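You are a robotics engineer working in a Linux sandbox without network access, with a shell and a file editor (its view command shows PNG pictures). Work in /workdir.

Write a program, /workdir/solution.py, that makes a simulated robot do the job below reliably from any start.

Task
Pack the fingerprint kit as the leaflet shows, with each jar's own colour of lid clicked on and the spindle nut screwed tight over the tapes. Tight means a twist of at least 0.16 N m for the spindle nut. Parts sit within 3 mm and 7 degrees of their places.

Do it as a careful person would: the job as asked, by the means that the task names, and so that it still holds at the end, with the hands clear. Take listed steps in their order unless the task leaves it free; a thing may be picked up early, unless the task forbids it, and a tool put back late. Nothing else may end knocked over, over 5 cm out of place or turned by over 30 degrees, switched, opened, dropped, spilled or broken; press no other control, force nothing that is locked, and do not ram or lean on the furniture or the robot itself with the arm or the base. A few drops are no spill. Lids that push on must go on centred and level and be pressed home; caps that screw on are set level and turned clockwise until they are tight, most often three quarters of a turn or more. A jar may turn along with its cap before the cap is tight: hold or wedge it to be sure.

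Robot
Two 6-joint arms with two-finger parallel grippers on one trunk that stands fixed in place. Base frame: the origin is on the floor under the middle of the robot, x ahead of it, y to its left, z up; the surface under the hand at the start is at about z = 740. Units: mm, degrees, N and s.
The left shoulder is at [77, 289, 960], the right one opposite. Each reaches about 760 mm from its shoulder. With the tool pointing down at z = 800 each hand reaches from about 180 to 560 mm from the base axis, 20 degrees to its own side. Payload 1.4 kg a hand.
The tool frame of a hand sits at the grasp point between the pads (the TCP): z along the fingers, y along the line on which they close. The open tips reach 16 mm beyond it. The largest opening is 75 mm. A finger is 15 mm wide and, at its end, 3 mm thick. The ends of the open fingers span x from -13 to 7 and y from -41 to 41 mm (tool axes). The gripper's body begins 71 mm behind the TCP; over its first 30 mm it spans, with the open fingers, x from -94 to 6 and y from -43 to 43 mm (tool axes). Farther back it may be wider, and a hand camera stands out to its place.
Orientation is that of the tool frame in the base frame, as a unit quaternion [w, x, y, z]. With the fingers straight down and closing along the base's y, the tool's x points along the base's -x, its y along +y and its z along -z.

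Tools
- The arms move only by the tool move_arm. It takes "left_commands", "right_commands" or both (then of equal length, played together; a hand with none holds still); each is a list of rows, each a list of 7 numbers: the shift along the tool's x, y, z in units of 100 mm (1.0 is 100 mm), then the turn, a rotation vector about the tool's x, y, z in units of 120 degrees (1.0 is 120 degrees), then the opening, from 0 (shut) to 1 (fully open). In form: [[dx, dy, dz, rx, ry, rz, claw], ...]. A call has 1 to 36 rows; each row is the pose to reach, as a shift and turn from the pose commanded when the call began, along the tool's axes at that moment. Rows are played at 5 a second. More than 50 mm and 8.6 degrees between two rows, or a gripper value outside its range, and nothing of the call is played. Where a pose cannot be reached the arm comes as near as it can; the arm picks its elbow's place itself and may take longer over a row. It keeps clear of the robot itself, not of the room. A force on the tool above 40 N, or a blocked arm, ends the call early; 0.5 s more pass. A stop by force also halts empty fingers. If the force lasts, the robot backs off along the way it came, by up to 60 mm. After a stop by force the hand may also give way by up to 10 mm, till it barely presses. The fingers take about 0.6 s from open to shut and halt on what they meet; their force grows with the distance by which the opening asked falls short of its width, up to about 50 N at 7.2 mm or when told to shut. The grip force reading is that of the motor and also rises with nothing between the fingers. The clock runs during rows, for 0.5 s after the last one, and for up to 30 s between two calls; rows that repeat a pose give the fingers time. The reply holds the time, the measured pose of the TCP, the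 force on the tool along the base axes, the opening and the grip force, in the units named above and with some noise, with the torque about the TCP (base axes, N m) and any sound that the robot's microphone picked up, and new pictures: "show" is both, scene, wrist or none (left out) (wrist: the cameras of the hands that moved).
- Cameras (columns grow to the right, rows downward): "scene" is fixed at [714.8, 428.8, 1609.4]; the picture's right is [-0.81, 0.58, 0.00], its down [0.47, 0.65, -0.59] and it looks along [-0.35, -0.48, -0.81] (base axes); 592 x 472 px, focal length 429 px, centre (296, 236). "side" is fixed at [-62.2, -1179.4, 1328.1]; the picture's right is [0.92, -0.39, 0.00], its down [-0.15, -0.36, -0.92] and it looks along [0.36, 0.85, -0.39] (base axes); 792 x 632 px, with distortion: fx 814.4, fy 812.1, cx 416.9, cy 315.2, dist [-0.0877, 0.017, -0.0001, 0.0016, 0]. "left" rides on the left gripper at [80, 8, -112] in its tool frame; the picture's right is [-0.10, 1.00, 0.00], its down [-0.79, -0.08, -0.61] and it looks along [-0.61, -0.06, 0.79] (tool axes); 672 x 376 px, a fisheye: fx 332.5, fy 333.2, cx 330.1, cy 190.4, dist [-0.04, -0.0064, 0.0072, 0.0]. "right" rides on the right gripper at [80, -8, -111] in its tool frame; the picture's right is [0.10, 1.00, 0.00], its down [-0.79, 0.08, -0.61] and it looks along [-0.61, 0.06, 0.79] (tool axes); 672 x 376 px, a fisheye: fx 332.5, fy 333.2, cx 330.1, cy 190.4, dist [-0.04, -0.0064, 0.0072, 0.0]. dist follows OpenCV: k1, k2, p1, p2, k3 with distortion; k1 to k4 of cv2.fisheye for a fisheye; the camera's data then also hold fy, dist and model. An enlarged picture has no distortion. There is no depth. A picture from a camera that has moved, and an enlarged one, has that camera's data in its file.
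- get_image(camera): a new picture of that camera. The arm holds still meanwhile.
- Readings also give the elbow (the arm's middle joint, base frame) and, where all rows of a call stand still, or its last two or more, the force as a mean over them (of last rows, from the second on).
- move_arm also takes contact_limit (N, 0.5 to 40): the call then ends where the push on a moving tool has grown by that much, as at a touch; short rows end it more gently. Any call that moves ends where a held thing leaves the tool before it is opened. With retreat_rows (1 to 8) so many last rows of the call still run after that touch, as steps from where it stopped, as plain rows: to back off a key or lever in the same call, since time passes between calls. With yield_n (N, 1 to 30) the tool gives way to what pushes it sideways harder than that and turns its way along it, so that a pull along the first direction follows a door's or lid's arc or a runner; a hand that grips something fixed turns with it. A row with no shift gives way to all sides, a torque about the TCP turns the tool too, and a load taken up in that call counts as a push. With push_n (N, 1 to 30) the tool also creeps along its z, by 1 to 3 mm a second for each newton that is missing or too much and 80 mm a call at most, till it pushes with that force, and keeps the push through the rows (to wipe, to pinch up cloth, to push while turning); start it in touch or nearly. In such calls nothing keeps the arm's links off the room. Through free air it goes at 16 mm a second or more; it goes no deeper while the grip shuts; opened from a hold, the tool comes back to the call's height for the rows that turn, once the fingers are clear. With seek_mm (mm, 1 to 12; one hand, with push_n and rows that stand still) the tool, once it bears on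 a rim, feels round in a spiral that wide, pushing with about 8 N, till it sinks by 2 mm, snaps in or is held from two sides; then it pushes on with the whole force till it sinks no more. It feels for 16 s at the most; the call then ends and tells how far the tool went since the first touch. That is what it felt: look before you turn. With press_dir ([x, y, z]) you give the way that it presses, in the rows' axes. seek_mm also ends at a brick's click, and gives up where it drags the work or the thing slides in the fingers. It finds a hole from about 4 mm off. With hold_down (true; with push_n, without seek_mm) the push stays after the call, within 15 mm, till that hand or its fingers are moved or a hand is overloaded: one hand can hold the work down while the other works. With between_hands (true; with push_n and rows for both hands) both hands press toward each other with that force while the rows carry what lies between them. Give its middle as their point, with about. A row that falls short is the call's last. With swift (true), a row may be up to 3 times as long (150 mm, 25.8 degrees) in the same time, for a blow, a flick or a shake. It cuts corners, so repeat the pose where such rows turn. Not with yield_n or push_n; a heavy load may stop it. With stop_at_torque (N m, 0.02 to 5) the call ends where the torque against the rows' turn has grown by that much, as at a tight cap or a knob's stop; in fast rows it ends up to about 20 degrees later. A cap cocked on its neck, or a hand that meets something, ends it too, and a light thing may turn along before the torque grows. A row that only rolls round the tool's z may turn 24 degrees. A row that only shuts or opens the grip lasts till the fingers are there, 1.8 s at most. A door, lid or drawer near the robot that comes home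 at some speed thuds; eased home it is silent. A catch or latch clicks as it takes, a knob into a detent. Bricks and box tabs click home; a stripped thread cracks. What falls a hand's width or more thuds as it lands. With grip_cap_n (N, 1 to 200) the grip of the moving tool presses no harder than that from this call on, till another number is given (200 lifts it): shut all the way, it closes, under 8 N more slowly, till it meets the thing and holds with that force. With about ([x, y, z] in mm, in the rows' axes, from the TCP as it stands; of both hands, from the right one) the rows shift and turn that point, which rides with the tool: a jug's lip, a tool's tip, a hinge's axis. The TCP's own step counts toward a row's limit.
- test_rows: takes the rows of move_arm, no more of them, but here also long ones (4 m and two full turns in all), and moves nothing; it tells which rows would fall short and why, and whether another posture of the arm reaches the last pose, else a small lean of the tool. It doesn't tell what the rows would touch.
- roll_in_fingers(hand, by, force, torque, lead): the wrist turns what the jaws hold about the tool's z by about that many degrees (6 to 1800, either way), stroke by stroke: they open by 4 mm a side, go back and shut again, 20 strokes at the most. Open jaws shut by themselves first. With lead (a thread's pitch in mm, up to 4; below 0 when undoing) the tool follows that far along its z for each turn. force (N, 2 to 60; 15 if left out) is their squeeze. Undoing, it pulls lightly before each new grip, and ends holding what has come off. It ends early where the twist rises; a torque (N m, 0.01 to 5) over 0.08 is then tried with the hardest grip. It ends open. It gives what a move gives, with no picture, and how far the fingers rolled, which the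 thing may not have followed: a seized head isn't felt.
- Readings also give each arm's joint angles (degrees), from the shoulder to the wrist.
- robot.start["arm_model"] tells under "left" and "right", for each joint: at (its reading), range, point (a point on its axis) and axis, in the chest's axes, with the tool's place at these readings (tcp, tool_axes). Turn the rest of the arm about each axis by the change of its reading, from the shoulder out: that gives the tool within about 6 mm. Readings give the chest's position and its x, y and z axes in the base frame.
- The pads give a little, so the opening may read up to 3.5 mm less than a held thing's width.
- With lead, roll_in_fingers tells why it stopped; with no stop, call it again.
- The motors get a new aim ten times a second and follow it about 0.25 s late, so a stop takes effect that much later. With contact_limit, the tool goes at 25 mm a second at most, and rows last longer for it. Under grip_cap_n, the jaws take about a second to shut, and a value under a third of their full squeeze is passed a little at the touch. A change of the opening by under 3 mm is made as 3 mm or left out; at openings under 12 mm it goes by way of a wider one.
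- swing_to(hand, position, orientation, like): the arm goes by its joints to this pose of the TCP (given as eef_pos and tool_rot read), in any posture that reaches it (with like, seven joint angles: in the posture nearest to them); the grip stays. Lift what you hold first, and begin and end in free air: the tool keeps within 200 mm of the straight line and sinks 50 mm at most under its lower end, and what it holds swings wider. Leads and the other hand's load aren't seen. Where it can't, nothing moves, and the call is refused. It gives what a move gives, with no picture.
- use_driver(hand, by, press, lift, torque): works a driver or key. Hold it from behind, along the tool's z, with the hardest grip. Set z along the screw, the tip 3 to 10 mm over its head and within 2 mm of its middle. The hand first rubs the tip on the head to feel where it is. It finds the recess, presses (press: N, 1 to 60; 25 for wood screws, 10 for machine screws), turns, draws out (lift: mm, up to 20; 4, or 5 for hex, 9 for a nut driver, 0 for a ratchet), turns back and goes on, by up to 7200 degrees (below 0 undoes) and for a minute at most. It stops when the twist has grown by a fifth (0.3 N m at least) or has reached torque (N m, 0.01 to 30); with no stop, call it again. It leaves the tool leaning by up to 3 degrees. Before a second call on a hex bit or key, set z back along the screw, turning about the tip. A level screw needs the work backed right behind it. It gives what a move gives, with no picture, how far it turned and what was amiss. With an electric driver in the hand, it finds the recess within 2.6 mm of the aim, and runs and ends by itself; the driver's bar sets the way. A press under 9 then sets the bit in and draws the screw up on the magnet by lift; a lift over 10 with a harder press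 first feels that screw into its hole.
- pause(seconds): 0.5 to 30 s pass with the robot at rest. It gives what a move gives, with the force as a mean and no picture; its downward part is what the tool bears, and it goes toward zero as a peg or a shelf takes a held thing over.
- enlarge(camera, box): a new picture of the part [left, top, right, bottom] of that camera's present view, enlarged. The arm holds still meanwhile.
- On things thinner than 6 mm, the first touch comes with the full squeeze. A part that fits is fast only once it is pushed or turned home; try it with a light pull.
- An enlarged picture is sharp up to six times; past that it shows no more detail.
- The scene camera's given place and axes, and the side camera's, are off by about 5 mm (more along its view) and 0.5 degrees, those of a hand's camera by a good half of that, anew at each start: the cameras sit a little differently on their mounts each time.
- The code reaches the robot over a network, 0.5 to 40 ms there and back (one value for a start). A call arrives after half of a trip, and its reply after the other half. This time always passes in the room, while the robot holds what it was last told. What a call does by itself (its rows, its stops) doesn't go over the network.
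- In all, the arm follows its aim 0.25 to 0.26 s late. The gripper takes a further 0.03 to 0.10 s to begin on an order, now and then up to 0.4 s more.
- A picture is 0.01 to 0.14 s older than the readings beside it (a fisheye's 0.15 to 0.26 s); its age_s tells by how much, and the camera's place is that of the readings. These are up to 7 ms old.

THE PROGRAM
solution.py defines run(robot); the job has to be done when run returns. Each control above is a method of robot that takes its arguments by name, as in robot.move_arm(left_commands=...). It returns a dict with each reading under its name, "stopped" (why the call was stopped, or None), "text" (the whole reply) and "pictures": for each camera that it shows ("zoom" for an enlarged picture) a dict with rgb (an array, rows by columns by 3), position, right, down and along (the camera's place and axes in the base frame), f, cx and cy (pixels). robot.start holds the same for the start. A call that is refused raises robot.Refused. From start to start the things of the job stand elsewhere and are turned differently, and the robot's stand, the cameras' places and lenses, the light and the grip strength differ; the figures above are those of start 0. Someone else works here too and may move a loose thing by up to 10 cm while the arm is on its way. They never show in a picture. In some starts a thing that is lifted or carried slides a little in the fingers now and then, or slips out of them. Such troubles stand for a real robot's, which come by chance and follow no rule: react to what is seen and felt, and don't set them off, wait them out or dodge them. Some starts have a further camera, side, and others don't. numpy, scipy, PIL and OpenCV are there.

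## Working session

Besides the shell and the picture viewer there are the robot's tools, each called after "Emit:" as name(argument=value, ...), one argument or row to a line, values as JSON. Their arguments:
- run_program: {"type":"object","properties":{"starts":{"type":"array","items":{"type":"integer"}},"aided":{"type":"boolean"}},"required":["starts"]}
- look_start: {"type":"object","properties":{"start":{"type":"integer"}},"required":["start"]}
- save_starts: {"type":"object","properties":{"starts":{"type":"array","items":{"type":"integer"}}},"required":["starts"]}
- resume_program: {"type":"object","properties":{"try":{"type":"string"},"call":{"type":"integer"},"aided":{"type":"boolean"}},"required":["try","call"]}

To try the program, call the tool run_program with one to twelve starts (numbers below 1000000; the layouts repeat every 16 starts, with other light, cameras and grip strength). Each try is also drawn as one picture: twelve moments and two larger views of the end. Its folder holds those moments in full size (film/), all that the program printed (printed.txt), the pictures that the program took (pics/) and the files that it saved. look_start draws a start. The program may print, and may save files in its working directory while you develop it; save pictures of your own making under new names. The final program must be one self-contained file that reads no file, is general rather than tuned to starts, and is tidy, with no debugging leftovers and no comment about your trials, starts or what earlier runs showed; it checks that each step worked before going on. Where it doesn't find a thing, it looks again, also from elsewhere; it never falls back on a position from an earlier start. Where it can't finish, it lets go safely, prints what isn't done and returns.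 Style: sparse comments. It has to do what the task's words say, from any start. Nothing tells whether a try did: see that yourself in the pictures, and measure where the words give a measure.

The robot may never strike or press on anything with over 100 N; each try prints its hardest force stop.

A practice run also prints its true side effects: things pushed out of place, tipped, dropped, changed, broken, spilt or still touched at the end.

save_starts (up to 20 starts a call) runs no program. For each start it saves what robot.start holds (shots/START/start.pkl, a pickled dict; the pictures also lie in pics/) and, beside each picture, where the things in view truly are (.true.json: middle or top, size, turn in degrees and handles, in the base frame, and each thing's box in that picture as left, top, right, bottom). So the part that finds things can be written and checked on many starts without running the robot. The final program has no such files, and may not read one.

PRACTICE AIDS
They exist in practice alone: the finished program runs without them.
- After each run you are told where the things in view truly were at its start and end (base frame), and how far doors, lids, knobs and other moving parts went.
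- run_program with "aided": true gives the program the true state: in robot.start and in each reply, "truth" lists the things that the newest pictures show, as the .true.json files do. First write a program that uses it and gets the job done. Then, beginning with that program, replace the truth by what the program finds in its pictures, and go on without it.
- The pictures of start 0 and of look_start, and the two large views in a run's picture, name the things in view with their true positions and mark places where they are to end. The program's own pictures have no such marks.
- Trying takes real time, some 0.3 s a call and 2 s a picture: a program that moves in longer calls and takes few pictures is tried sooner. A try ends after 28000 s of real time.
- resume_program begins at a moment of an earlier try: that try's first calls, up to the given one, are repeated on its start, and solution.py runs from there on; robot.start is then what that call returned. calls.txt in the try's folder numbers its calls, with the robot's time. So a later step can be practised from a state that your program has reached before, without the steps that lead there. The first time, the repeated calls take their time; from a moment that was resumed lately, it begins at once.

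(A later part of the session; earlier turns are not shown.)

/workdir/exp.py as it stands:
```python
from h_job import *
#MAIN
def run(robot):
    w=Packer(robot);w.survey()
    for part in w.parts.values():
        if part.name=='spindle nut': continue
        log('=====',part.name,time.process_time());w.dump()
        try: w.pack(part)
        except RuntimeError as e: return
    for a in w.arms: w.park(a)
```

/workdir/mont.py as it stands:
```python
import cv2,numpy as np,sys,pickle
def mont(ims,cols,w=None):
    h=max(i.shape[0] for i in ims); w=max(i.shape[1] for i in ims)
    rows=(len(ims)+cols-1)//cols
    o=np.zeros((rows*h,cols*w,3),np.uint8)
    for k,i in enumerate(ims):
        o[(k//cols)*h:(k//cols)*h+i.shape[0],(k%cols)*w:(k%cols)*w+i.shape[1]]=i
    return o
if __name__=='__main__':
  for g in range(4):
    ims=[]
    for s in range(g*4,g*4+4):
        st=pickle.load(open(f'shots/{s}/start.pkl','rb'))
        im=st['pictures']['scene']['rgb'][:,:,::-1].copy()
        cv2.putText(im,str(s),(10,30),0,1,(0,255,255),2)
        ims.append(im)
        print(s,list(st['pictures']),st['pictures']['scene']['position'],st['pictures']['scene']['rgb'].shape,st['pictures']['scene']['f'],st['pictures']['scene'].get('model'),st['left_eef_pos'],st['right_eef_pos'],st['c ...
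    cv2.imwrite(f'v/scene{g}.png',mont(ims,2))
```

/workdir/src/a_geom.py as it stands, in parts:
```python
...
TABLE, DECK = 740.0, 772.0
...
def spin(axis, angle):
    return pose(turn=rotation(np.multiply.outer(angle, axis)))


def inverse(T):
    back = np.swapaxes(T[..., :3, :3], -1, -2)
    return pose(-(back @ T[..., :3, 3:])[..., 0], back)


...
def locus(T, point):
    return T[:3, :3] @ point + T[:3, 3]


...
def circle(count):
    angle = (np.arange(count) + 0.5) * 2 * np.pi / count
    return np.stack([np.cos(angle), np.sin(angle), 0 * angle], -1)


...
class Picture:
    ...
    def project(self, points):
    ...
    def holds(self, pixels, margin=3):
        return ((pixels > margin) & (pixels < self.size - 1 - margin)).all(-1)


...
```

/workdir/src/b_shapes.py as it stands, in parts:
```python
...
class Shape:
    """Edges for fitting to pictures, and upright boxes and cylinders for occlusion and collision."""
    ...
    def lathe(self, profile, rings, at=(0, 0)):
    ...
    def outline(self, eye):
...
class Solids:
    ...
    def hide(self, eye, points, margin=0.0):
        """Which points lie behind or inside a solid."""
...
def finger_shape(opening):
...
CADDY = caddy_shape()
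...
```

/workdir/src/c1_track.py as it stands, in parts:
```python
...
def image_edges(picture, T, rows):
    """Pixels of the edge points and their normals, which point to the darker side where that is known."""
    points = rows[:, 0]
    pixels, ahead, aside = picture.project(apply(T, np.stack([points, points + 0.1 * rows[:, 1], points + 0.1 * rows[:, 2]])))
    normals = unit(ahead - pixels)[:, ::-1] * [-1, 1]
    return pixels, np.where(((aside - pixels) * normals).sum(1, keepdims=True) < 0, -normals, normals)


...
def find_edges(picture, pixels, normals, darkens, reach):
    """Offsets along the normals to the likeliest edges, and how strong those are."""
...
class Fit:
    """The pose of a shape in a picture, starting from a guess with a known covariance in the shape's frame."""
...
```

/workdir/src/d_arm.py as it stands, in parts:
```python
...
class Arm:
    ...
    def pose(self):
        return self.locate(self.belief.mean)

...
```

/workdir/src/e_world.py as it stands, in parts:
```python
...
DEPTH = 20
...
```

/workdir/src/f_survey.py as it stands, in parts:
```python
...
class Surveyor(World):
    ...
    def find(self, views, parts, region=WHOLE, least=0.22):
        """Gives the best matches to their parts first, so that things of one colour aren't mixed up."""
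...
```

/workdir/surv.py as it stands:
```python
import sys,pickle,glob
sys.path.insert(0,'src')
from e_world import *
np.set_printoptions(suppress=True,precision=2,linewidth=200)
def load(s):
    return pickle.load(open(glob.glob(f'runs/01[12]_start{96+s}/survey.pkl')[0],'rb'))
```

View /workdir/v/m.png

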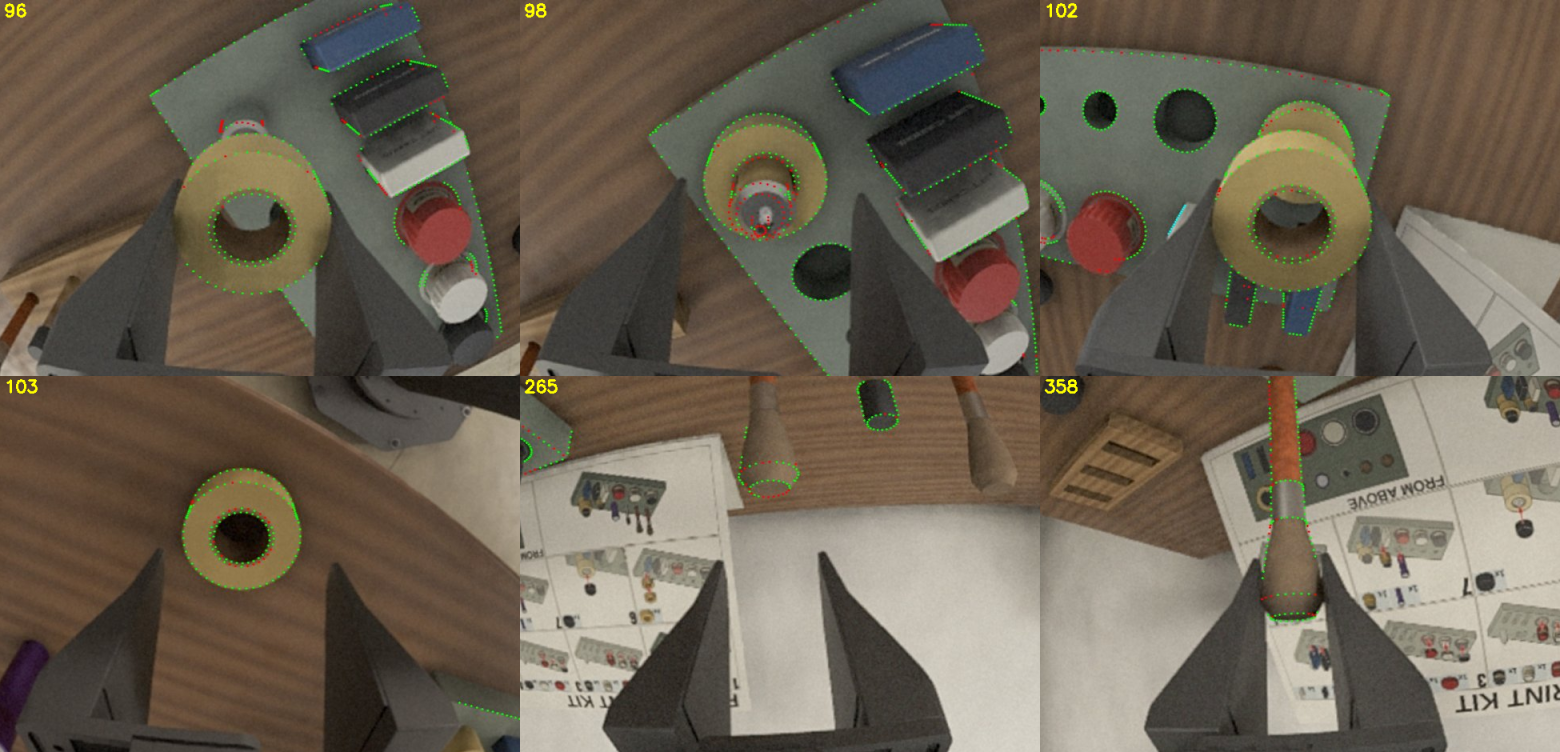

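```bash
cd /workdir
python3 -c "
import json
d=json.load(open('shots/0/pics/'+[f for f in __import__('os').listdir('shots/0/pics') if 'scene' in f and 'true' in f][0]))
for t in (d if isinstance(d,list) else d.get('truth',d.get('things'))): print({k:v for k,v in t.items() if k!='box'})
" | cut -c1-170 | awk '!s[$2 $3]++'; sed -n 1,60p fitprof.py | cut -c1-200; ls runs/020_start0/pics | tail -90 | grep png | tr '\n' ' '
```

```text
{'name': 'kit caddy', 'centre': [383.0, -36.0, 788.0], 'size': [340.0, 160.0, 96.0], 'yaw': 5.0, 'tilt': 0, 'foot_top_z': [740.0, 836.0]}
{'name': 'powder jar', 'centre': [244.0, 143.0, 763.0], 'size': [42.0, 42.0, 46.0], 'yaw': -52.0, 'tilt': 0, 'foot_top_z': [740.0, 786.0]}
{'name': 'powder brush', 'centre': [454.0, 245.0, 813.0], 'size': [24.0, 24.0, 134.0], 'yaw': -94.0, 'tilt': 0, 'foot_top_z': [746.0, 880.0]}
{'name': 'magnetic wand', 'centre': [451.0, 193.0, 797.0], 'size': [16.0, 16.0, 102.0], 'yaw': -94.0, 'tilt': 0, 'foot_top_z': [746.0, 848.0]}
{'name': 'card pack', 'centre': [407.0, -379.0, 781.0], 'size': [16.0, 56.0, 66.0], 'yaw': -120.0, 'tilt': 0, 'foot_top_z': [748.0, 814.0]}
{'name': 'ink box', 'centre': [431.0, -337.0, 781.0], 'size': [16.0, 56.0, 66.0], 'yaw': -120.0, 'tilt': 0, 'foot_top_z': [748.0, 814.0]}
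{'name': 'ultraviolet torch', 'centre': [553.0, -347.0, 783.0], 'size': [29.0, 29.0, 86.0], 'yaw': 137.0, 'tilt': 0, 'foot_top_z': [740.0, 826.0]}
{'name': 'brass loupe', 'centre': [547.0, -223.0, 762.0], 'size': [38.0, 38.0, 44.0], 'yaw': -136.0, 'tilt': 0, 'foot_top_z': [740.0, 784.0]}
{'name': 'lifting tape roll', 'centre': [271.0, -316.0, 752.0], 'size': [54.0, 54.0, 24.0], 'yaw': 0.0, 'tilt': 0, 'foot_top_z': [740.0, 764.0]}
{'name': 'jar lid', 'centre': [370.0, 265.0, 747.0], 'size': [44.0, 44.0, 15.0], 'yaw': 87.0, 'tilt': 0, 'foot_top_z': [740.0, 755.0]}
import sys;sys.path.insert(0,'src')
from c1_track import *
from t import zooms
from mont import mont
from scipy.optimize import least_squares
np.set_printoptions(suppress=True,precision=2,linewidth=200)
def caddy(h=32):
    s=Shape().box((-170,-80,-h),(170,80,0),spacing=8)
    for x,r in ((-140,6.75),(-98,6.75),(-56,6.75),(-5,12.75),(53,19.75)): s.ring(r,0,(x,42),True)
    s.ring(27,0,(-125,-40),True).ring(27,0,(-60,-40)).ring(22.8,0,(-60,-40),True).ring(27,0,(5,-40))
    for x in (66,104,142):
        for k in (1,-1):
            s.line((x+k*8.75,-67,0),(x+k*8.75,-13,0),dark=(-k,0,0)).line((x-7,-40+k*28.75,0),(x+7,-40+k*28.75,0),dark=(0,-k,0))
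    return s
M={
'powder jar':(dict(r=21,zb=1.5,zs=36,rn=18,zc=45,ri=16),lambda r,zb,zs,rn,zc,ri:Shape().lathe([(r,zb),(r,zs),(rn,zs),(rn,zc),(ri+1,46)],[(r,zb),(r,zs),(rn,zc),(ri,46)])),
'jar lid':(dict(r=22.3,zs=13,rt=21,h=15),lambda r,zs,rt,h:Shape().lathe([(r,0),(r,zs),(rt,h)],[(r,0),(rt,h)])),
'powder brush':(dict(r=6,z1=82,rf=6.4,z2=98,r2=7,rh=12,zh=127,rt=8),lambda r,z1,rf,z2,r2,rh,zh,rt:Shape().lathe([(r,0),(r,z1),(rf,z1),(rf,z2),(r2,z2),(rh,zh),(rh,zh+.1),(rt,134)],[(rf,z1),(r2,z2),(rh,
'magnetic wand':(dict(r=6,z1=82,rc=8,z2=101,rt=7),lambda r,z1,rc,z2,rt:Shape().lathe([(r,0),(r,z1),(rc,z1),(rc,z2),(rt,102)],[(rc,z1),(rt,102)])),
'ultraviolet torch':(dict(r=12,zb=0,z1=60,rh=14.5,z2=66,rl=12),lambda r,zb,z1,rh,z2,rl:Shape().lathe([(r,zb),(r,z1),(rh,z2),(rh,86)],[(r,zb),(rh,86),(rl,86)])),
'brass loupe':(dict(r=19,zb=0,z1=24,ru=16,z2=29,rl=13),lambda r,zb,z1,ru,z2,rl:Shape().lathe([(r,zb),(r,z1),(ru,z2),(ru,44)],[(r,zb),(r,z1),(ru,44),(rl,44)])),
'lifting tape roll':(dict(r=27,zb=0,rc=14.7,rb=13),lambda r,zb,rc,rb:Shape().lathe([(r,zb),(r,24)],[(r,zb),(r,24),(rc,24),(rb,24)])),
'nut':(dict(r=18,zs=17,rt=16,h=19.5),lambda r,zs,rt,h:Shape().lathe([(r,0),(r,zs),(rt,h)],[(r,0),(rt,h)])),
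'spindle':(dict(r=12,z1=49,r2=9,z2=52,rs=2.8),lambda r,z1,r2,z2,rs:Shape().lathe([(r,0),(r,z1),(r2,z2),(rs,z2),(rs,63),(2,64)],[(r,z1),(r2,z2),(2,64)])),
'caddy':(dict(h=31),caddy),
'card':(dict(a=8,b=28,h=66,bv=1.5),lambda a,b,h,bv:Shape().box((-a,-b,0),(a,b,h),bv)),
'brack':(dict(a=80,b=25,h=28),lambda a,b,h:Shape().box((-a,-b,0),(a,b,h))),
'crack':(dict(a=76,b=40,h=20),lambda a,b,h:Shape().box((-a,-b,0),(a,b,h))),
}
def draw(pic,f,pad=15,size=330):
    px=image_edges(pic,f.pose,f.rows)[0];lo=px.min(0)-pad;hi=px.max(0)+pad;s=size/(hi-lo).max()
    im=cv2.warpAffine(pic.rgb[:,:,::-1],np.array([[s,0,-lo[0]*s],[0,s,-lo[1]*s]]),(size,size),flags=cv2.INTER_CUBIC)
    for p,h in zip((px-lo)*s,f.hits): cv2.circle(im,tuple((p*16).round().astype(int)),16,(0,255,0) if h else (255,0,255),-1,cv2.LINE_AA,4)
    cv2.putText(im,'%.2f'%f.share,(3,15),0,.5,(0,255,255));return im
if __name__=='__main__':
  views={k:[] for k in M}
  for s in (0,6):
    truth,Zs=zooms(s);t=truth[0];W=pose([*t['centre'][:2],772])@spin(Z,t['yaw'])
    T=[('card' if 'card' in t['name'] or 'ink' in t['name'] else t['name'],pose([*t['centre'][:2],t['foot_top_z'][0]])@spin(Z,t['yaw'])) for t in truth[1:]]
    T+=[('caddy',W),('spindle',W@pose([125,42,0])),('brack',raised(T[5][1],-6)),('crack',raised(T[6][1],-8)),('nut',pose([298,-182,740] if s==0 else [330,-310,740]))]
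    for i0,i1,ic in ((5,25,24),(26,46,45)):
        pic=Picture(Zs[ic]);f=Fit(pic,caddy(),inverse(pic.nominal)@W,np.diag([8,8,8,.6,.6,.6])**2,Solids([]));print('caddy',f.share,f.count)
        if f.share<.5: continue
        corr=W@inverse(f.pose)@inverse(pic.nominal)
        for j,(n,P) in enumerate(T):
            cand=[]
            for i in range(i0,i1):
                p=Picture(Zs[i]);C=inverse(corr@p.nominal);px=p.project(apply(C@P,np.array([[0,0,30.]])))[0]
                if p.holds(px,60) and (n!='caddy' or i==ic): cand.append((-p.focal[0]//300,norm(px-p.centre),i))
            if not cand: continue
            p=Picture(Zs[min(cand)[2]]);C=inverse(corr@p.nominal)
            oth=Solids([(C@Q,M[m][1](**M[m][0]).solids) for k,(m,Q) in enumerate(T) if k!=j and m!='nut'])
            sx=15 if n=='nut' else 2
            views[n].append((p,C@P,oth,np.diag([sx,sx,1,.3,.3,1])**2))
  ims=[]
  for n,(g,mk) in M.items():
    g=dict(g);ks=list(g);x0=np.array([g[k] for k in ks],float);x=x0.copy()
    for it in range(5):
        F=[Fit(p,mk(*x),G,S*(4 if 'rack' in n and it<3 else 1),o) for p,G,o,S in views[n]];F=[f for f in F if f.share>.35]
        if not F: break
247_right.png 249_right.png 257_right.png 259_right.png 262_right.png 268_right.png 271_right.png 274_right.png 282_right.png 284_right.png 287_right.png 291_right.png 293_right.png 295_right.png 302_right.png 304_right.png 306_right.png 310_right.png 312_right.png 314_right.png 321_right.png 323_right.png 325_right.png 329_right.png 331_right.png 334_right.png 340_right.png 343_left.png 345_left.png 349_left.png 352_left.png 354_left.png 364_left.png 366_left.png 368_left.png 372_left.png 375_left.png 377_left.png 383_left.png 385_left.png 387_left.png 391_left.png 393_left.png 395_left.png 402_left.png 
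```

```bash
cd /workdir && cat > t8.py <<'E'
from surv import *
from mont import mont
from scipy.optimize import least_squares
import copy
C=copy.deepcopy(CADDY);k=(norm(C.edges[:,0,:2]-[125,42],axis=1)>14);C.edges=C.edges[k];C.rods=C.rods[:0]
views=[]
for s in range(0,16,2):
    d=load(s);t=d['truth'][0];W=pose([*t['centre'][:2],772])@spin(Z,t['yaw'])
    for v in d['views']:
        if v['tool'] is None: continue
        p=Picture(v['data']);G=inverse(v['T'])@W;top=locus(G,np.array([125,42,55.]))
        bl=Solids([(inverse(v['T'])@v['tool'],finger_shape(v['width']).solids)])
        if norm(top)>330 or top[2]<0 or not p.holds(p.project(top[None])[0],50) or bl.hide(np.zeros(3),top[None],15)[0]: continue
        f=Fit(p,C,G,np.diag([3,3,3,.5,.5,.5])**2,bl)
        if f.share>.85 and f.count>300: views.append((p,f.pose))
print(len(views))
mk=lambda x,y,z1,r2,z2,rs,zs:Shape().lathe([(12,0),(12,z1),(r2,z2),(rs,z2),(rs,zs-.7),(rs-.7,zs)],[(12,z1),(r2,z2),(rs-.7,zs)],(x,y))
x=np.array([125,42,46,9,49,3,62.])
for it,reach in enumerate((4,4,3,2,2)):
    data=[]
    for p,T in views:
        rows=mk(*x).outline(inverse(T)[:3,3]);px,n=image_edges(p,T,rows);o,st=find_edges(p,px,n,np.zeros(len(px),bool),reach)
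        J=[]
        for i in range(len(x)):
            r2=mk(*(x+1e-3*np.eye(len(x))[i])).outline(inverse(T)[:3,3])
            J.append(((image_edges(p,T,r2)[0]-px)*n).sum(1)/1e-3 if len(r2)==len(rows) else 0*o)
        data.append(np.c_[np.array(J).T,o][st>.06])
    D=np.vstack(data);x=x+least_squares(lambda d:np.r_[D[:,:-1]@d-D[:,-1],.3*d],0*x,loss='cauchy',f_scale=.4).x;print(x)
ims=[]
for p,T in views[:8]:
    px=image_edges(p,T,mk(*x).outline(inverse(T)[:3,3]))[0];c=(px.min(0)+px.max(0))/2;s=260/np.ptp(px,axis=0).max()
    im=cv2.warpAffine(p.rgb[:,:,::-1],np.array([[s,0,160-c[0]*s],[0,s,160-c[1]*s]]),(320,320),flags=cv2.INTER_CUBIC)
    for q in (px-c)*s+160: cv2.circle(im,tuple(q.round().astype(int)),1,(0,255,0),-1)
    ims.append(im)
cv2.imwrite('v/m.png',mont(ims,4))
E
python3 t8.py
```

```text
7
[124.84  40.2   47.26   8.76  49.86   2.78  61.93]
[124.87  40.02  47.24   8.82  50.27   2.84  61.71]
[124.86  40.05  47.23   8.81  50.24   2.91  61.63]
[124.86  40.06  47.26   8.81  50.23   2.92  61.67]
[124.85  40.06  47.28   8.82  50.23   2.92  61.65]
```

View /workdir/v/m.png

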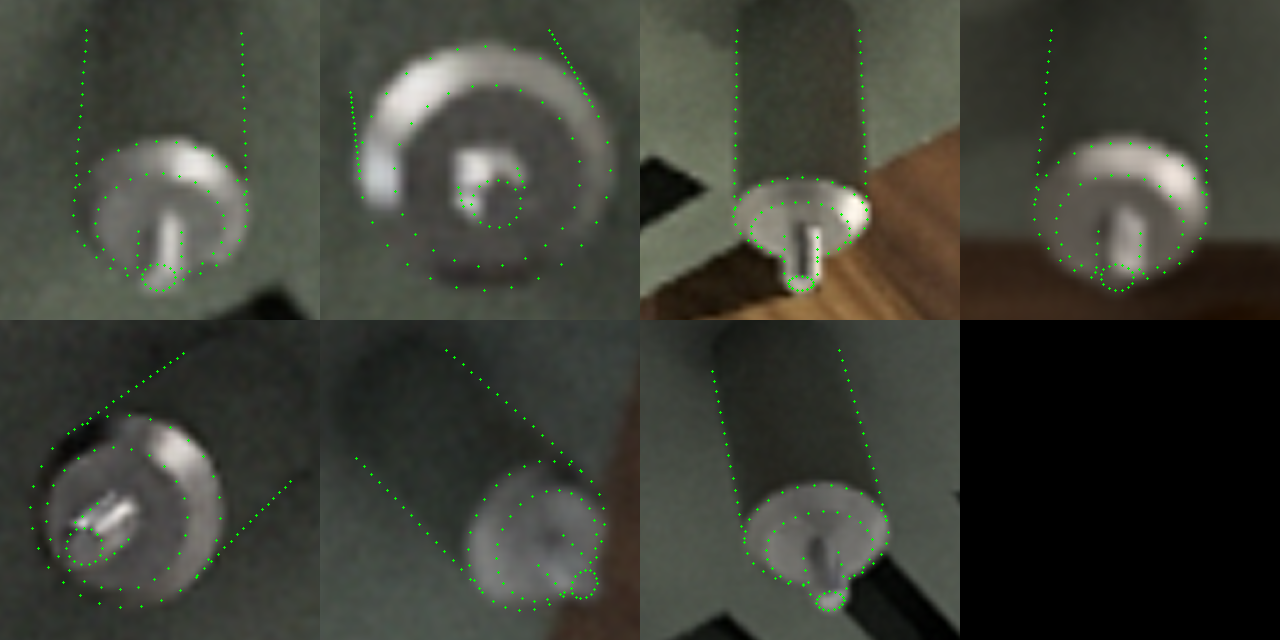

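```bash
cd /workdir && ls && wc -l src/*.py exp.py
```

```text
base.py
cal1.pkl
cam.py
det0.pkl
det8.pkl
exp.py
exp_servo.py
fingerG.npy
fitprof.py
lay.py
lg.sh
mk.sh
mont.py
off.py
old
pics
runs
sh.py
shots
solution.py
src
start0
surv.py
t.py
t2.py
t3.py
t4.py
t5.py
t6.py
t7.py
t8.py
v
  202 src/a_geom.py
  163 src/b_shapes.py
  168 src/c1_track.py
   99 src/c2_detect.py
  201 src/d_arm.py
  205 src/e_world.py
  122 src/f_survey.py
  146 src/g_plan.py
  164 src/h_job.py
   10 exp.py
 1480 total
```

```bash
cd /workdir && cat src/a_geom.py src/b_shapes.py
```

```text
"""Packs the fingerprint kit. Units are mm, degrees, N and s; poses are 4x4 matrices."""
from collections import namedtuple

import cv2
import numpy as np
from numpy.linalg import norm
from scipy.spatial.transform import Rotation

TABLE, DECK = 740.0, 772.0
SIDES = {'left': 1, 'right': -1}
X, Y, Z = np.eye(3)


class Failure(Exception):
    pass
import time, pickle, os  #DBG
np.set_printoptions(suppress=True, precision=2, linewidth=220)  #DBG
def log(*a):  #DBG
    with open('log.txt', 'a') as f: print(*['%.2f' % v if isinstance(v, (float, np.floating)) else v for v in a], file=f)  #DBG


# ---------------------------------------------------------------- geometry

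def unit(v):
    return v / np.maximum(norm(v, axis=-1, keepdims=True), 1e-9)


def rotation(vector):
    v = np.radians(vector)
    angle = norm(v, axis=-1)[..., None, None]
    k = np.cross(np.eye(3), v[..., None, :])
    return np.eye(3) + np.sinc(angle / np.pi) * k + 0.5 * np.sinc(angle / (2 * np.pi)) ** 2 * (k @ k)


def pose(position=(0, 0, 0), turn=np.eye(3)):
    position = np.asarray(position, float)
    T = np.zeros(np.broadcast_shapes(position.shape[:-1], turn.shape[:-2]) + (4, 4))
    T[..., :3, :3], T[..., :3, 3], T[..., 3, 3] = turn, position, 1
    return T


def spin(axis, angle):
    return pose(turn=rotation(np.multiply.outer(angle, axis)))


def inverse(T):
    back = np.swapaxes(T[..., :3, :3], -1, -2)
    return pose(-(back @ T[..., :3, 3:])[..., 0], back)


def from_twist(d):
    return pose(d[..., :3], rotation(d[..., 3:]))


def to_twist(T):
    turn = Rotation.from_matrix(T[..., :3, :3].reshape(-1, 3, 3)).as_rotvec(degrees=True)
    return np.concatenate([T[..., :3, 3], turn.reshape(T.shape[:-2] + (3,))], -1)


def apply(T, points):
    return points @ np.swapaxes(T[..., :3, :3], -1, -2) + T[..., None, :3, 3]


def locus(T, point):
    return T[:3, :3] @ point + T[:3, 3]


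def raised(T, height):
    return pose(np.multiply.outer(height, Z)) @ T


def yaw_of(T):
    return np.degrees(np.arctan2(T[..., 1, 0], T[..., 0, 0]))


def lean_of(T):
    return np.degrees(np.arccos(np.clip(T[..., 2, 2], -1, 1)))


def wrap(angle, period=360):
    return (angle + period / 2) % period - period / 2


def circle(count):
    angle = (np.arange(count) + 0.5) * 2 * np.pi / count
    return np.stack([np.cos(angle), np.sin(angle), 0 * angle], -1)


def between(a, b, count):
    return np.add(a, np.multiply.outer((np.arange(count) + 0.5) / count, np.subtract(b, a)))


def easing(count):
    pace = np.cumsum(np.minimum(1, 0.4 * np.minimum(np.arange(count) + 1, count - np.arange(count))))
    return pace / pace[-1]


def grid(*axes):
    return np.stack(np.meshgrid(*axes, indexing='ij'), -1).reshape(-1, len(axes)).astype(float)


# ---------------------------------------------------------------- kinematics

DOWN = pose(turn=np.diag([-1.0, 1.0, -1.0]))
JOINT_POINTS = np.array([(0, 0, 0), (20, 0, 0), (20, 0, 264), (265, 0, 324), (265, 0, 250), (265, 0, 250)], float)
JOINT_ZERO = np.array([0, 0, 90, 90, 90, 0], float)
JOINT_LOW = np.array([-110, -60, 22, -86, 15, -116], float)
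JOINT_HIGH = np.array([110, 110, 165, 86, 165, 116], float)


def tool_pose(position, heading, pitch):
    """Fingers down, leaning towards the heading by the pitch, and closing along a level line."""
    return pose(position) @ spin(Z, heading) @ spin(-Y, pitch) @ DOWN


def shoulder(side):
    return np.array([60.0, 300.0 * side, 960.0])


def joint_axes(side):
    return np.array([-side * Z, Y, Y, Y, side * X, side * Z])


def links(side, q):
    """The frames of the six links, each at its joint, and that of the tool."""
    turns = rotation((q - JOINT_ZERO)[..., None] * joint_axes(side))
    frames, T = [], pose(shoulder(side))
    for i, offset in enumerate(np.diff(JOINT_POINTS, axis=0, prepend=0)):
        T = T @ pose(offset, turns[..., i, :, :])
        frames.append(T)
    return frames + [T @ pose([-44, 0, -166.3]) @ DOWN]


def forward(side, q):
    return links(side, q)[-1]


def jacobian(side, q):
    """Columns: the tool's shift and turn, in base axes, for one radian of each joint."""
    *frames, tool = links(side, q)
    axes = np.array([T[:3, :3] @ axis for T, axis in zip(frames, joint_axes(side))])
    return np.vstack([np.cross(axes, tool[:3, 3] - np.array(frames)[:, :3, 3]).T, axes.T])


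def backward(side, T):
    """Joint angles for tool poses; NaN where the arm is too short."""
    wrist = T[..., :3, 3] - 166.3 * T[..., :3, 2] - 44 * T[..., :3, 0] - shoulder(side)
    swing = np.arctan2(wrist[..., 1], wrist[..., 0])
    R = spin(-Z, np.degrees(swing)) @ T @ DOWN
    tip = np.arctan2(R[..., 0, 2], R[..., 2, 2])
    out = np.hypot(wrist[..., 0], wrist[..., 1]) - 20 + 74 * np.sin(tip)
    up = wrist[..., 2] + 74 * np.cos(tip)
    upper, lower = 264, np.hypot(245, 60)
    cosine = (out ** 2 + up ** 2 - upper ** 2 - lower ** 2) / (2 * upper * lower)
    bend = np.arccos(np.where(abs(cosine) <= 1, cosine, np.nan))
    q2 = np.arctan2(out, up) - np.arctan2(lower * np.sin(bend), upper + lower * np.cos(bend))
    q3 = bend + np.arctan2(60, 245)
    q5 = np.pi / 2 - side * np.arcsin(np.clip(R[..., 1, 2], -1, 1))
    q6 = side * np.arctan2(R[..., 1, 0], R[..., 1, 1])
    return np.degrees(np.stack([-side * swing, q2, q3, tip - q2 - q3 + np.pi, q5, q6], -1))


def slack(q):
    """Degrees to the nearest joint limit; negative where the pose is out of reach."""
    return np.nan_to_num(np.minimum(q - JOINT_LOW, JOINT_HIGH - q).min(-1), nan=-99)


# ---------------------------------------------------------------- pictures

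class Picture:
    def __init__(self, data):
        self.rgb = data['rgb']
        self.size = np.array(self.rgb.shape[1::-1])
        u, _, vt = np.linalg.svd(np.array([data['right'], data['down'], data['along']], float).T)
        self.nominal = pose(data['position'], u @ vt)
        self.focal = np.array([data['f'], data.get('fy', data['f'])], float)
        self.centre = np.array([data['cx'], data['cy']]) - 0.5
        self.fisheye = data.get('model') == 'fisheye'
        self.dist = np.resize(np.r_[data.get('dist', []), np.zeros(5)], 5)
        self.linear = cv2.GaussianBlur((self.rgb.astype(np.float32) / 100) ** 1.8, (0, 0), 0.7)

    def project(self, points):
        xy, depth, k = points[..., :2], points[..., 2:], self.dist
        if self.fisheye:
            angle = np.arctan2(norm(xy, axis=-1, keepdims=True), depth)
            m = unit(xy) * angle * np.polyval([k[3], k[2], k[1], k[0], 1], angle ** 2)
        else:
            m = np.clip(xy / np.maximum(depth, 1e-3), -3, 3)
            r2 = np.minimum((m ** 2).sum(-1, keepdims=True), 1.5)
            skew = 2 * m * (m @ k[[3, 2]])[..., None] + r2 * k[[3, 2]]
            m = m * np.polyval([k[4], k[1], k[0], 1], r2) + skew
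        return m * self.focal + self.centre

    def holds(self, pixels, margin=3):
        return ((pixels > margin) & (pixels < self.size - 1 - margin)).all(-1)


def sample(image, pixels):
    flat = pixels.reshape(-1, 2).astype(np.float32)
    rows = np.resize(flat, (len(flat) // 1024 + 1, 1024, 2))
    values = cv2.remap(image, rows, None, cv2.INTER_LINEAR, borderMode=cv2.BORDER_REPLICATE)
    return values.reshape((-1,) + image.shape[2:])[:len(flat)].reshape(pixels.shape[:-1] + image.shape[2:])
from a_geom import *
#MAIN


# ---------------------------------------------------------------- shapes

class Shape:
    """Edges for fitting to pictures, and upright boxes and cylinders for occlusion and collision."""

    def __init__(self):
        self.edges = np.zeros((0, 3, 3))  # point, tangent, direction towards the darker side (or zero)
        self.rods = np.zeros((0, 11))     # point on the axis, axis, free side (or zero), radius, taper
        self.solids = np.zeros((0, 7))    # centre, half sizes, round or not
        self.cores = np.zeros((0, 7))

    def line(self, a, b, spacing=4, dark=(0, 0, 0)):
        points = between(a, b, int(norm(np.subtract(b, a)) / spacing) + 1)
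        rows = np.stack(np.broadcast_arrays(points, unit(np.subtract(b, a, dtype=float)), dark), 1)
        self.edges = np.vstack([self.edges, rows])
        return self

    def ring(self, radius, z, at=(0, 0), dark=False):
        out = circle(int(12 + 1.4 * radius))
        rows = np.stack([radius * out + [*at, z], np.cross(Z, out), -out * dark], 1)
        self.edges = np.vstack([self.edges, rows])
        return self

    def rod(self, a, b, r0, r1, free=(0, 0, 0)):
        length = norm(np.subtract(b, a))
        ends = [[*end, *np.subtract(b, a) / length, *free, radius, (r1 - r0) / length] for end, radius in ((a, r0), (b, r1))]
        self.rods = np.vstack([self.rods, between(*ends, int(length / 3) + 1)])
        return self

    def solid(self, centre, half, is_round=False, core=None):
        self.solids = np.vstack([self.solids, [*centre, *half, is_round]])
        if core is not None:
            self.cores = np.vstack([self.cores, [*centre, *np.subtract(core, 0.3), is_round]])
        return self

    def lathe(self, profile, rings, at=(0, 0)):
        for (r0, z0), (r1, z1) in zip(profile, profile[1:]):
            if z1 - z0 > 3:
                self.rod((*at, z0), (*at, z1), r0, r1)
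            if z1 > z0:
                wide, slim, half = max(r0, r1), min(r0, r1), (z1 - z0) / 2
                self.solid((*at, z0 + half), (wide, wide, half), True, (slim, slim, half + 0.25))
        for radius, z in rings:
            self.ring(radius, z, at)
        return self

    def box(self, low, high, bevel=0.0, spacing=4):
        low, high = np.add(low, bevel), np.subtract(high, bevel)
        corners = grid(*zip(low, high))
        for i, j in grid(range(8), range(8)).astype(int):
            if i < j and (corners[i] != corners[j]).sum() == 1:
                step = 2 * unit(corners[j] - corners[i])
                if bevel:
                    free = unit(np.sign((corners[i] + corners[j] - low - high).round(3)))
                    self.rod(corners[i] + step, corners[j] - step, bevel, bevel, free)
                else:
                    self.line(corners[i] + step, corners[j] - step, spacing)
        half = (high - low) / 2
        return self.solid(low + half, half + bevel, core=half + 0.7 * bevel)

    @property
    def spheres(self):
        return np.vstack([np.pad(self.edges[::3, 0], ((0, 0), (0, 1))), self.rods[::3, [0, 1, 2, 9]]])

    def outline(self, eye):
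        centre, axis, free, radius, taper = np.hsplit(self.rods, [3, 6, 9, 10])
        along = ((eye - centre) * axis).sum(1, keepdims=True)
        across = eye - centre - along * axis
        cosine = (radius + taper * along) / np.maximum(norm(across, axis=1, keepdims=True), 1e-6)
        rows = [self.edges]
        for sign in (1, -1):
            out = cosine * unit(across) + sign * np.sqrt(np.maximum(1 - cosine ** 2, 0)) * np.cross(axis, unit(across))
            exists = (abs(cosine[:, 0]) < 1) & (((out - 0.7 * free) * free).sum(1) >= 0)
            rows.append(np.stack([centre + radius * out, axis + taper * out, 0 * out], 1)[exists])
        rows = np.vstack(rows)
        return rows[~Solids([(pose(), self.cores)]).hide(eye, rows[:, 0])]


class Solids:
    def __init__(self, groups):
        groups = [(T, rows) for T, rows in groups if len(rows)]
        self.frames = np.vstack([np.zeros((0, 4, 4))] + [T @ pose(rows[:, :3]) for T, rows in groups])
        rows = np.vstack([np.zeros((0, 7))] + [rows for _, rows in groups])
        self.half, self.is_round = rows[:, 3:6], rows[:, 6] > 0

    def hide(self, eye, points, margin=0.0):
        """Which points lie behind or inside a solid."""
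        frames = inverse(self.frames)
        start = apply(frames, np.atleast_2d(eye))
        way = apply(frames, points) - start + 1e-9
        half = (self.half + [margin, margin, 0])[:, None]
        t0, t1 = (-half - start) / way, (half - start) / way
        near, far = np.minimum(t0, t1).max(-1), np.maximum(t0, t1).min(-1)
        a, b = (way[..., :2] ** 2).sum(-1), (way * start)[..., :2].sum(-1)
        root = np.sqrt(np.maximum(b * b - a * ((start[..., :2] ** 2).sum(-1) - half[..., 0] ** 2), 0))
        near = np.where(self.is_round[:, None], np.maximum(near, (-b - root) / a), near)
        far = np.where(self.is_round[:, None], np.minimum(far, (-b + root) / a), far)
        return ((near < far) & (near < 1) & (far > 0)).any(0)

    def distance(self, points, limit=60.0):
        flat = points.reshape(-1, 3)
        best = np.full(len(flat), float(limit))
        for T, half, is_round in zip(self.frames, self.half, self.is_round):
            near = np.flatnonzero((abs(flat - T[:3, 3]) < abs(T[:3, :3]) @ half + limit).all(1))
            local = abs((flat[near] - T[:3, 3]) @ T[:3, :3])
            if is_round:
                local[:, 0], local[:, 1] = np.hypot(local[:, 0], local[:, 1]), -1e3
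            gap = local - half
            best[near] = np.minimum(best[near], norm(np.maximum(gap, 0), axis=1) + np.minimum(gap.max(1), 0))
        return best.reshape(points.shape[:-1])


def caddy_shape():
    shape = Shape().box((-170, -80, TABLE - DECK), (170, 80, 0), spacing=7)
    shape.edges = shape.edges[shape.edges[:, 0, 2] > TABLE - DECK + 1]
    for x, radius in ((-140, 6.75), (-98, 6.75), (-56, 6.75), (-5, 12.75), (53, 19.75)):
        shape.ring(radius, 0, (x, 42), dark=True)
    shape.ring(27, 0, (-125, -40), dark=True).ring(27, 0, (-60, -40)).ring(27, 0, (5, -40))
    shape.ring(22.8, 0, (-60, -40), dark=True)
    for x, sign in grid((66, 104, 142), (1, -1)):
        shape.line((x + sign * 8.75, -67, 0), (x + sign * 8.75, -13, 0), dark=-sign * X)
        shape.line((x - 7, sign * 28.75 - 40, 0), (x + 7, sign * 28.75 - 40, 0), dark=-sign * Y)
    return shape.lathe([(12, 0), (12, 49), (9, 52), (3, 52), (3, 63), (2, 64)], [(12, 49), (9, 52), (2, 64)], (125, 42))


def finger_shape(opening):
    outer = [(6.5, 2.5, 13.3), (6.9, 3.6, 5.9), (6.7, 5.2, -3.2), (7.1, 6.8, -13), (7.7, 8.9, -19.5), (7.8, 12.5, -28.4),
             (8.2, 19.7, -46.4)]
    inner = [(-1.8, 0, 15.8), (-4.7, -0.2, 14.8), (-12.3, -0.2, 7), (-17.7, -0.1, 0.9), (-27, 0.4, -9.6), (-41.3, 1.4, -25.7)]
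    slices = [(-8, 3, 11, 16), (-15, 4, 4, 11), (-24, 5.5, -6, 4), (-37, 9, -20, -6), (-55, 16, -38, -20), (-94, 23, -71, -38)]
    shape = Shape().solid((-42, 0, -86), (52, 45, 15))
    for sign in (1, -1):
        for line in (outer, inner) if opening > 30 else (outer,):
            points = np.add(line, opening / 2 * Y) * [1, sign, 1]
                shape.line(a, b, 2.5)
        for back, thick, low, high in slices:
            centre = ((back + 7.5) / 2, sign * (opening + thick) / 2, (low + high) / 2)
            shape.solid(centre, ((7.5 - back) / 2, thick / 2, (high - low) / 2))
    return shape


CADDY = caddy_shape()
JAR = Shape().lathe([(21, 0), (21, 36), (18, 36), (18, 45), (17, 46)], [(21, 1.5), (21, 23), (21, 35.7), (18, 45), (15.9, 46)])
LID = Shape().lathe([(22.4, 0), (22.4, 13), (21, 15)], [(22.4, 0), (21, 15)])
CARD = Shape().box((-8, -28, 0), (8, 28, 66), bevel=1.3)
TAPE = Shape().lathe([(27, 0), (27, 24)], [(27, 0), (27, 24), (14.7, 24), (12.9, 24)])
NUT = Shape().lathe([(18, 0), (18, 16), (16, 18)], [(18, 0), (16, 18)])
TORCH = Shape().lathe([(11.9, 0), (11.9, 62), (14.4, 68), (14.4, 86)], [(11.9, 1), (14.4, 86), (12, 86)])
LOUPE = Shape().lathe([(19, 0), (19, 26), (16, 29), (16, 44)], [(19, 1.4), (19, 26), (16, 44), (12.9, 44)])
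BRUSH = Shape().lathe([(6, 0), (6, 82), (6.5, 82), (6.5, 98), (7, 98), (9.5, 113), (12, 128), (12, 128.2), (8, 134)],
                      [(6, 1), (6.5, 82), (7, 98), (12, 128), (8, 134)])
WAND = Shape().lathe([(6, 0), (6, 82), (7.9, 82), (7.9, 101), (7, 102)], [(6, 1), (7.9, 82), (7, 102)])
BRUSH_RACK = Shape().box((-80, -25, 0), (80, 25, 26))
CARD_RACK = Shape().box((-75, -40, 0), (75, 40, 22))
LEAFLET = Shape().box((0, -109, 0), (2, 311, 300), spacing=12).box((-0.2, -73, 11), (0, 73, 80), spacing=7)
LEAFLET.solid((60, 101, 150), (58, 200, 150))
FURNITURE = Shape().solid((500, 0, TABLE - 50), (600, 1500, 50)).solid((40, 0, 830), (120, 430, 30))
FURNITURE.solid((0, 0, 1200), (45, 45, 400), True).solid((60, 300, 920), (50, 50, 70), True).solid((60, -300, 920), (50, 50, 70), True)
```

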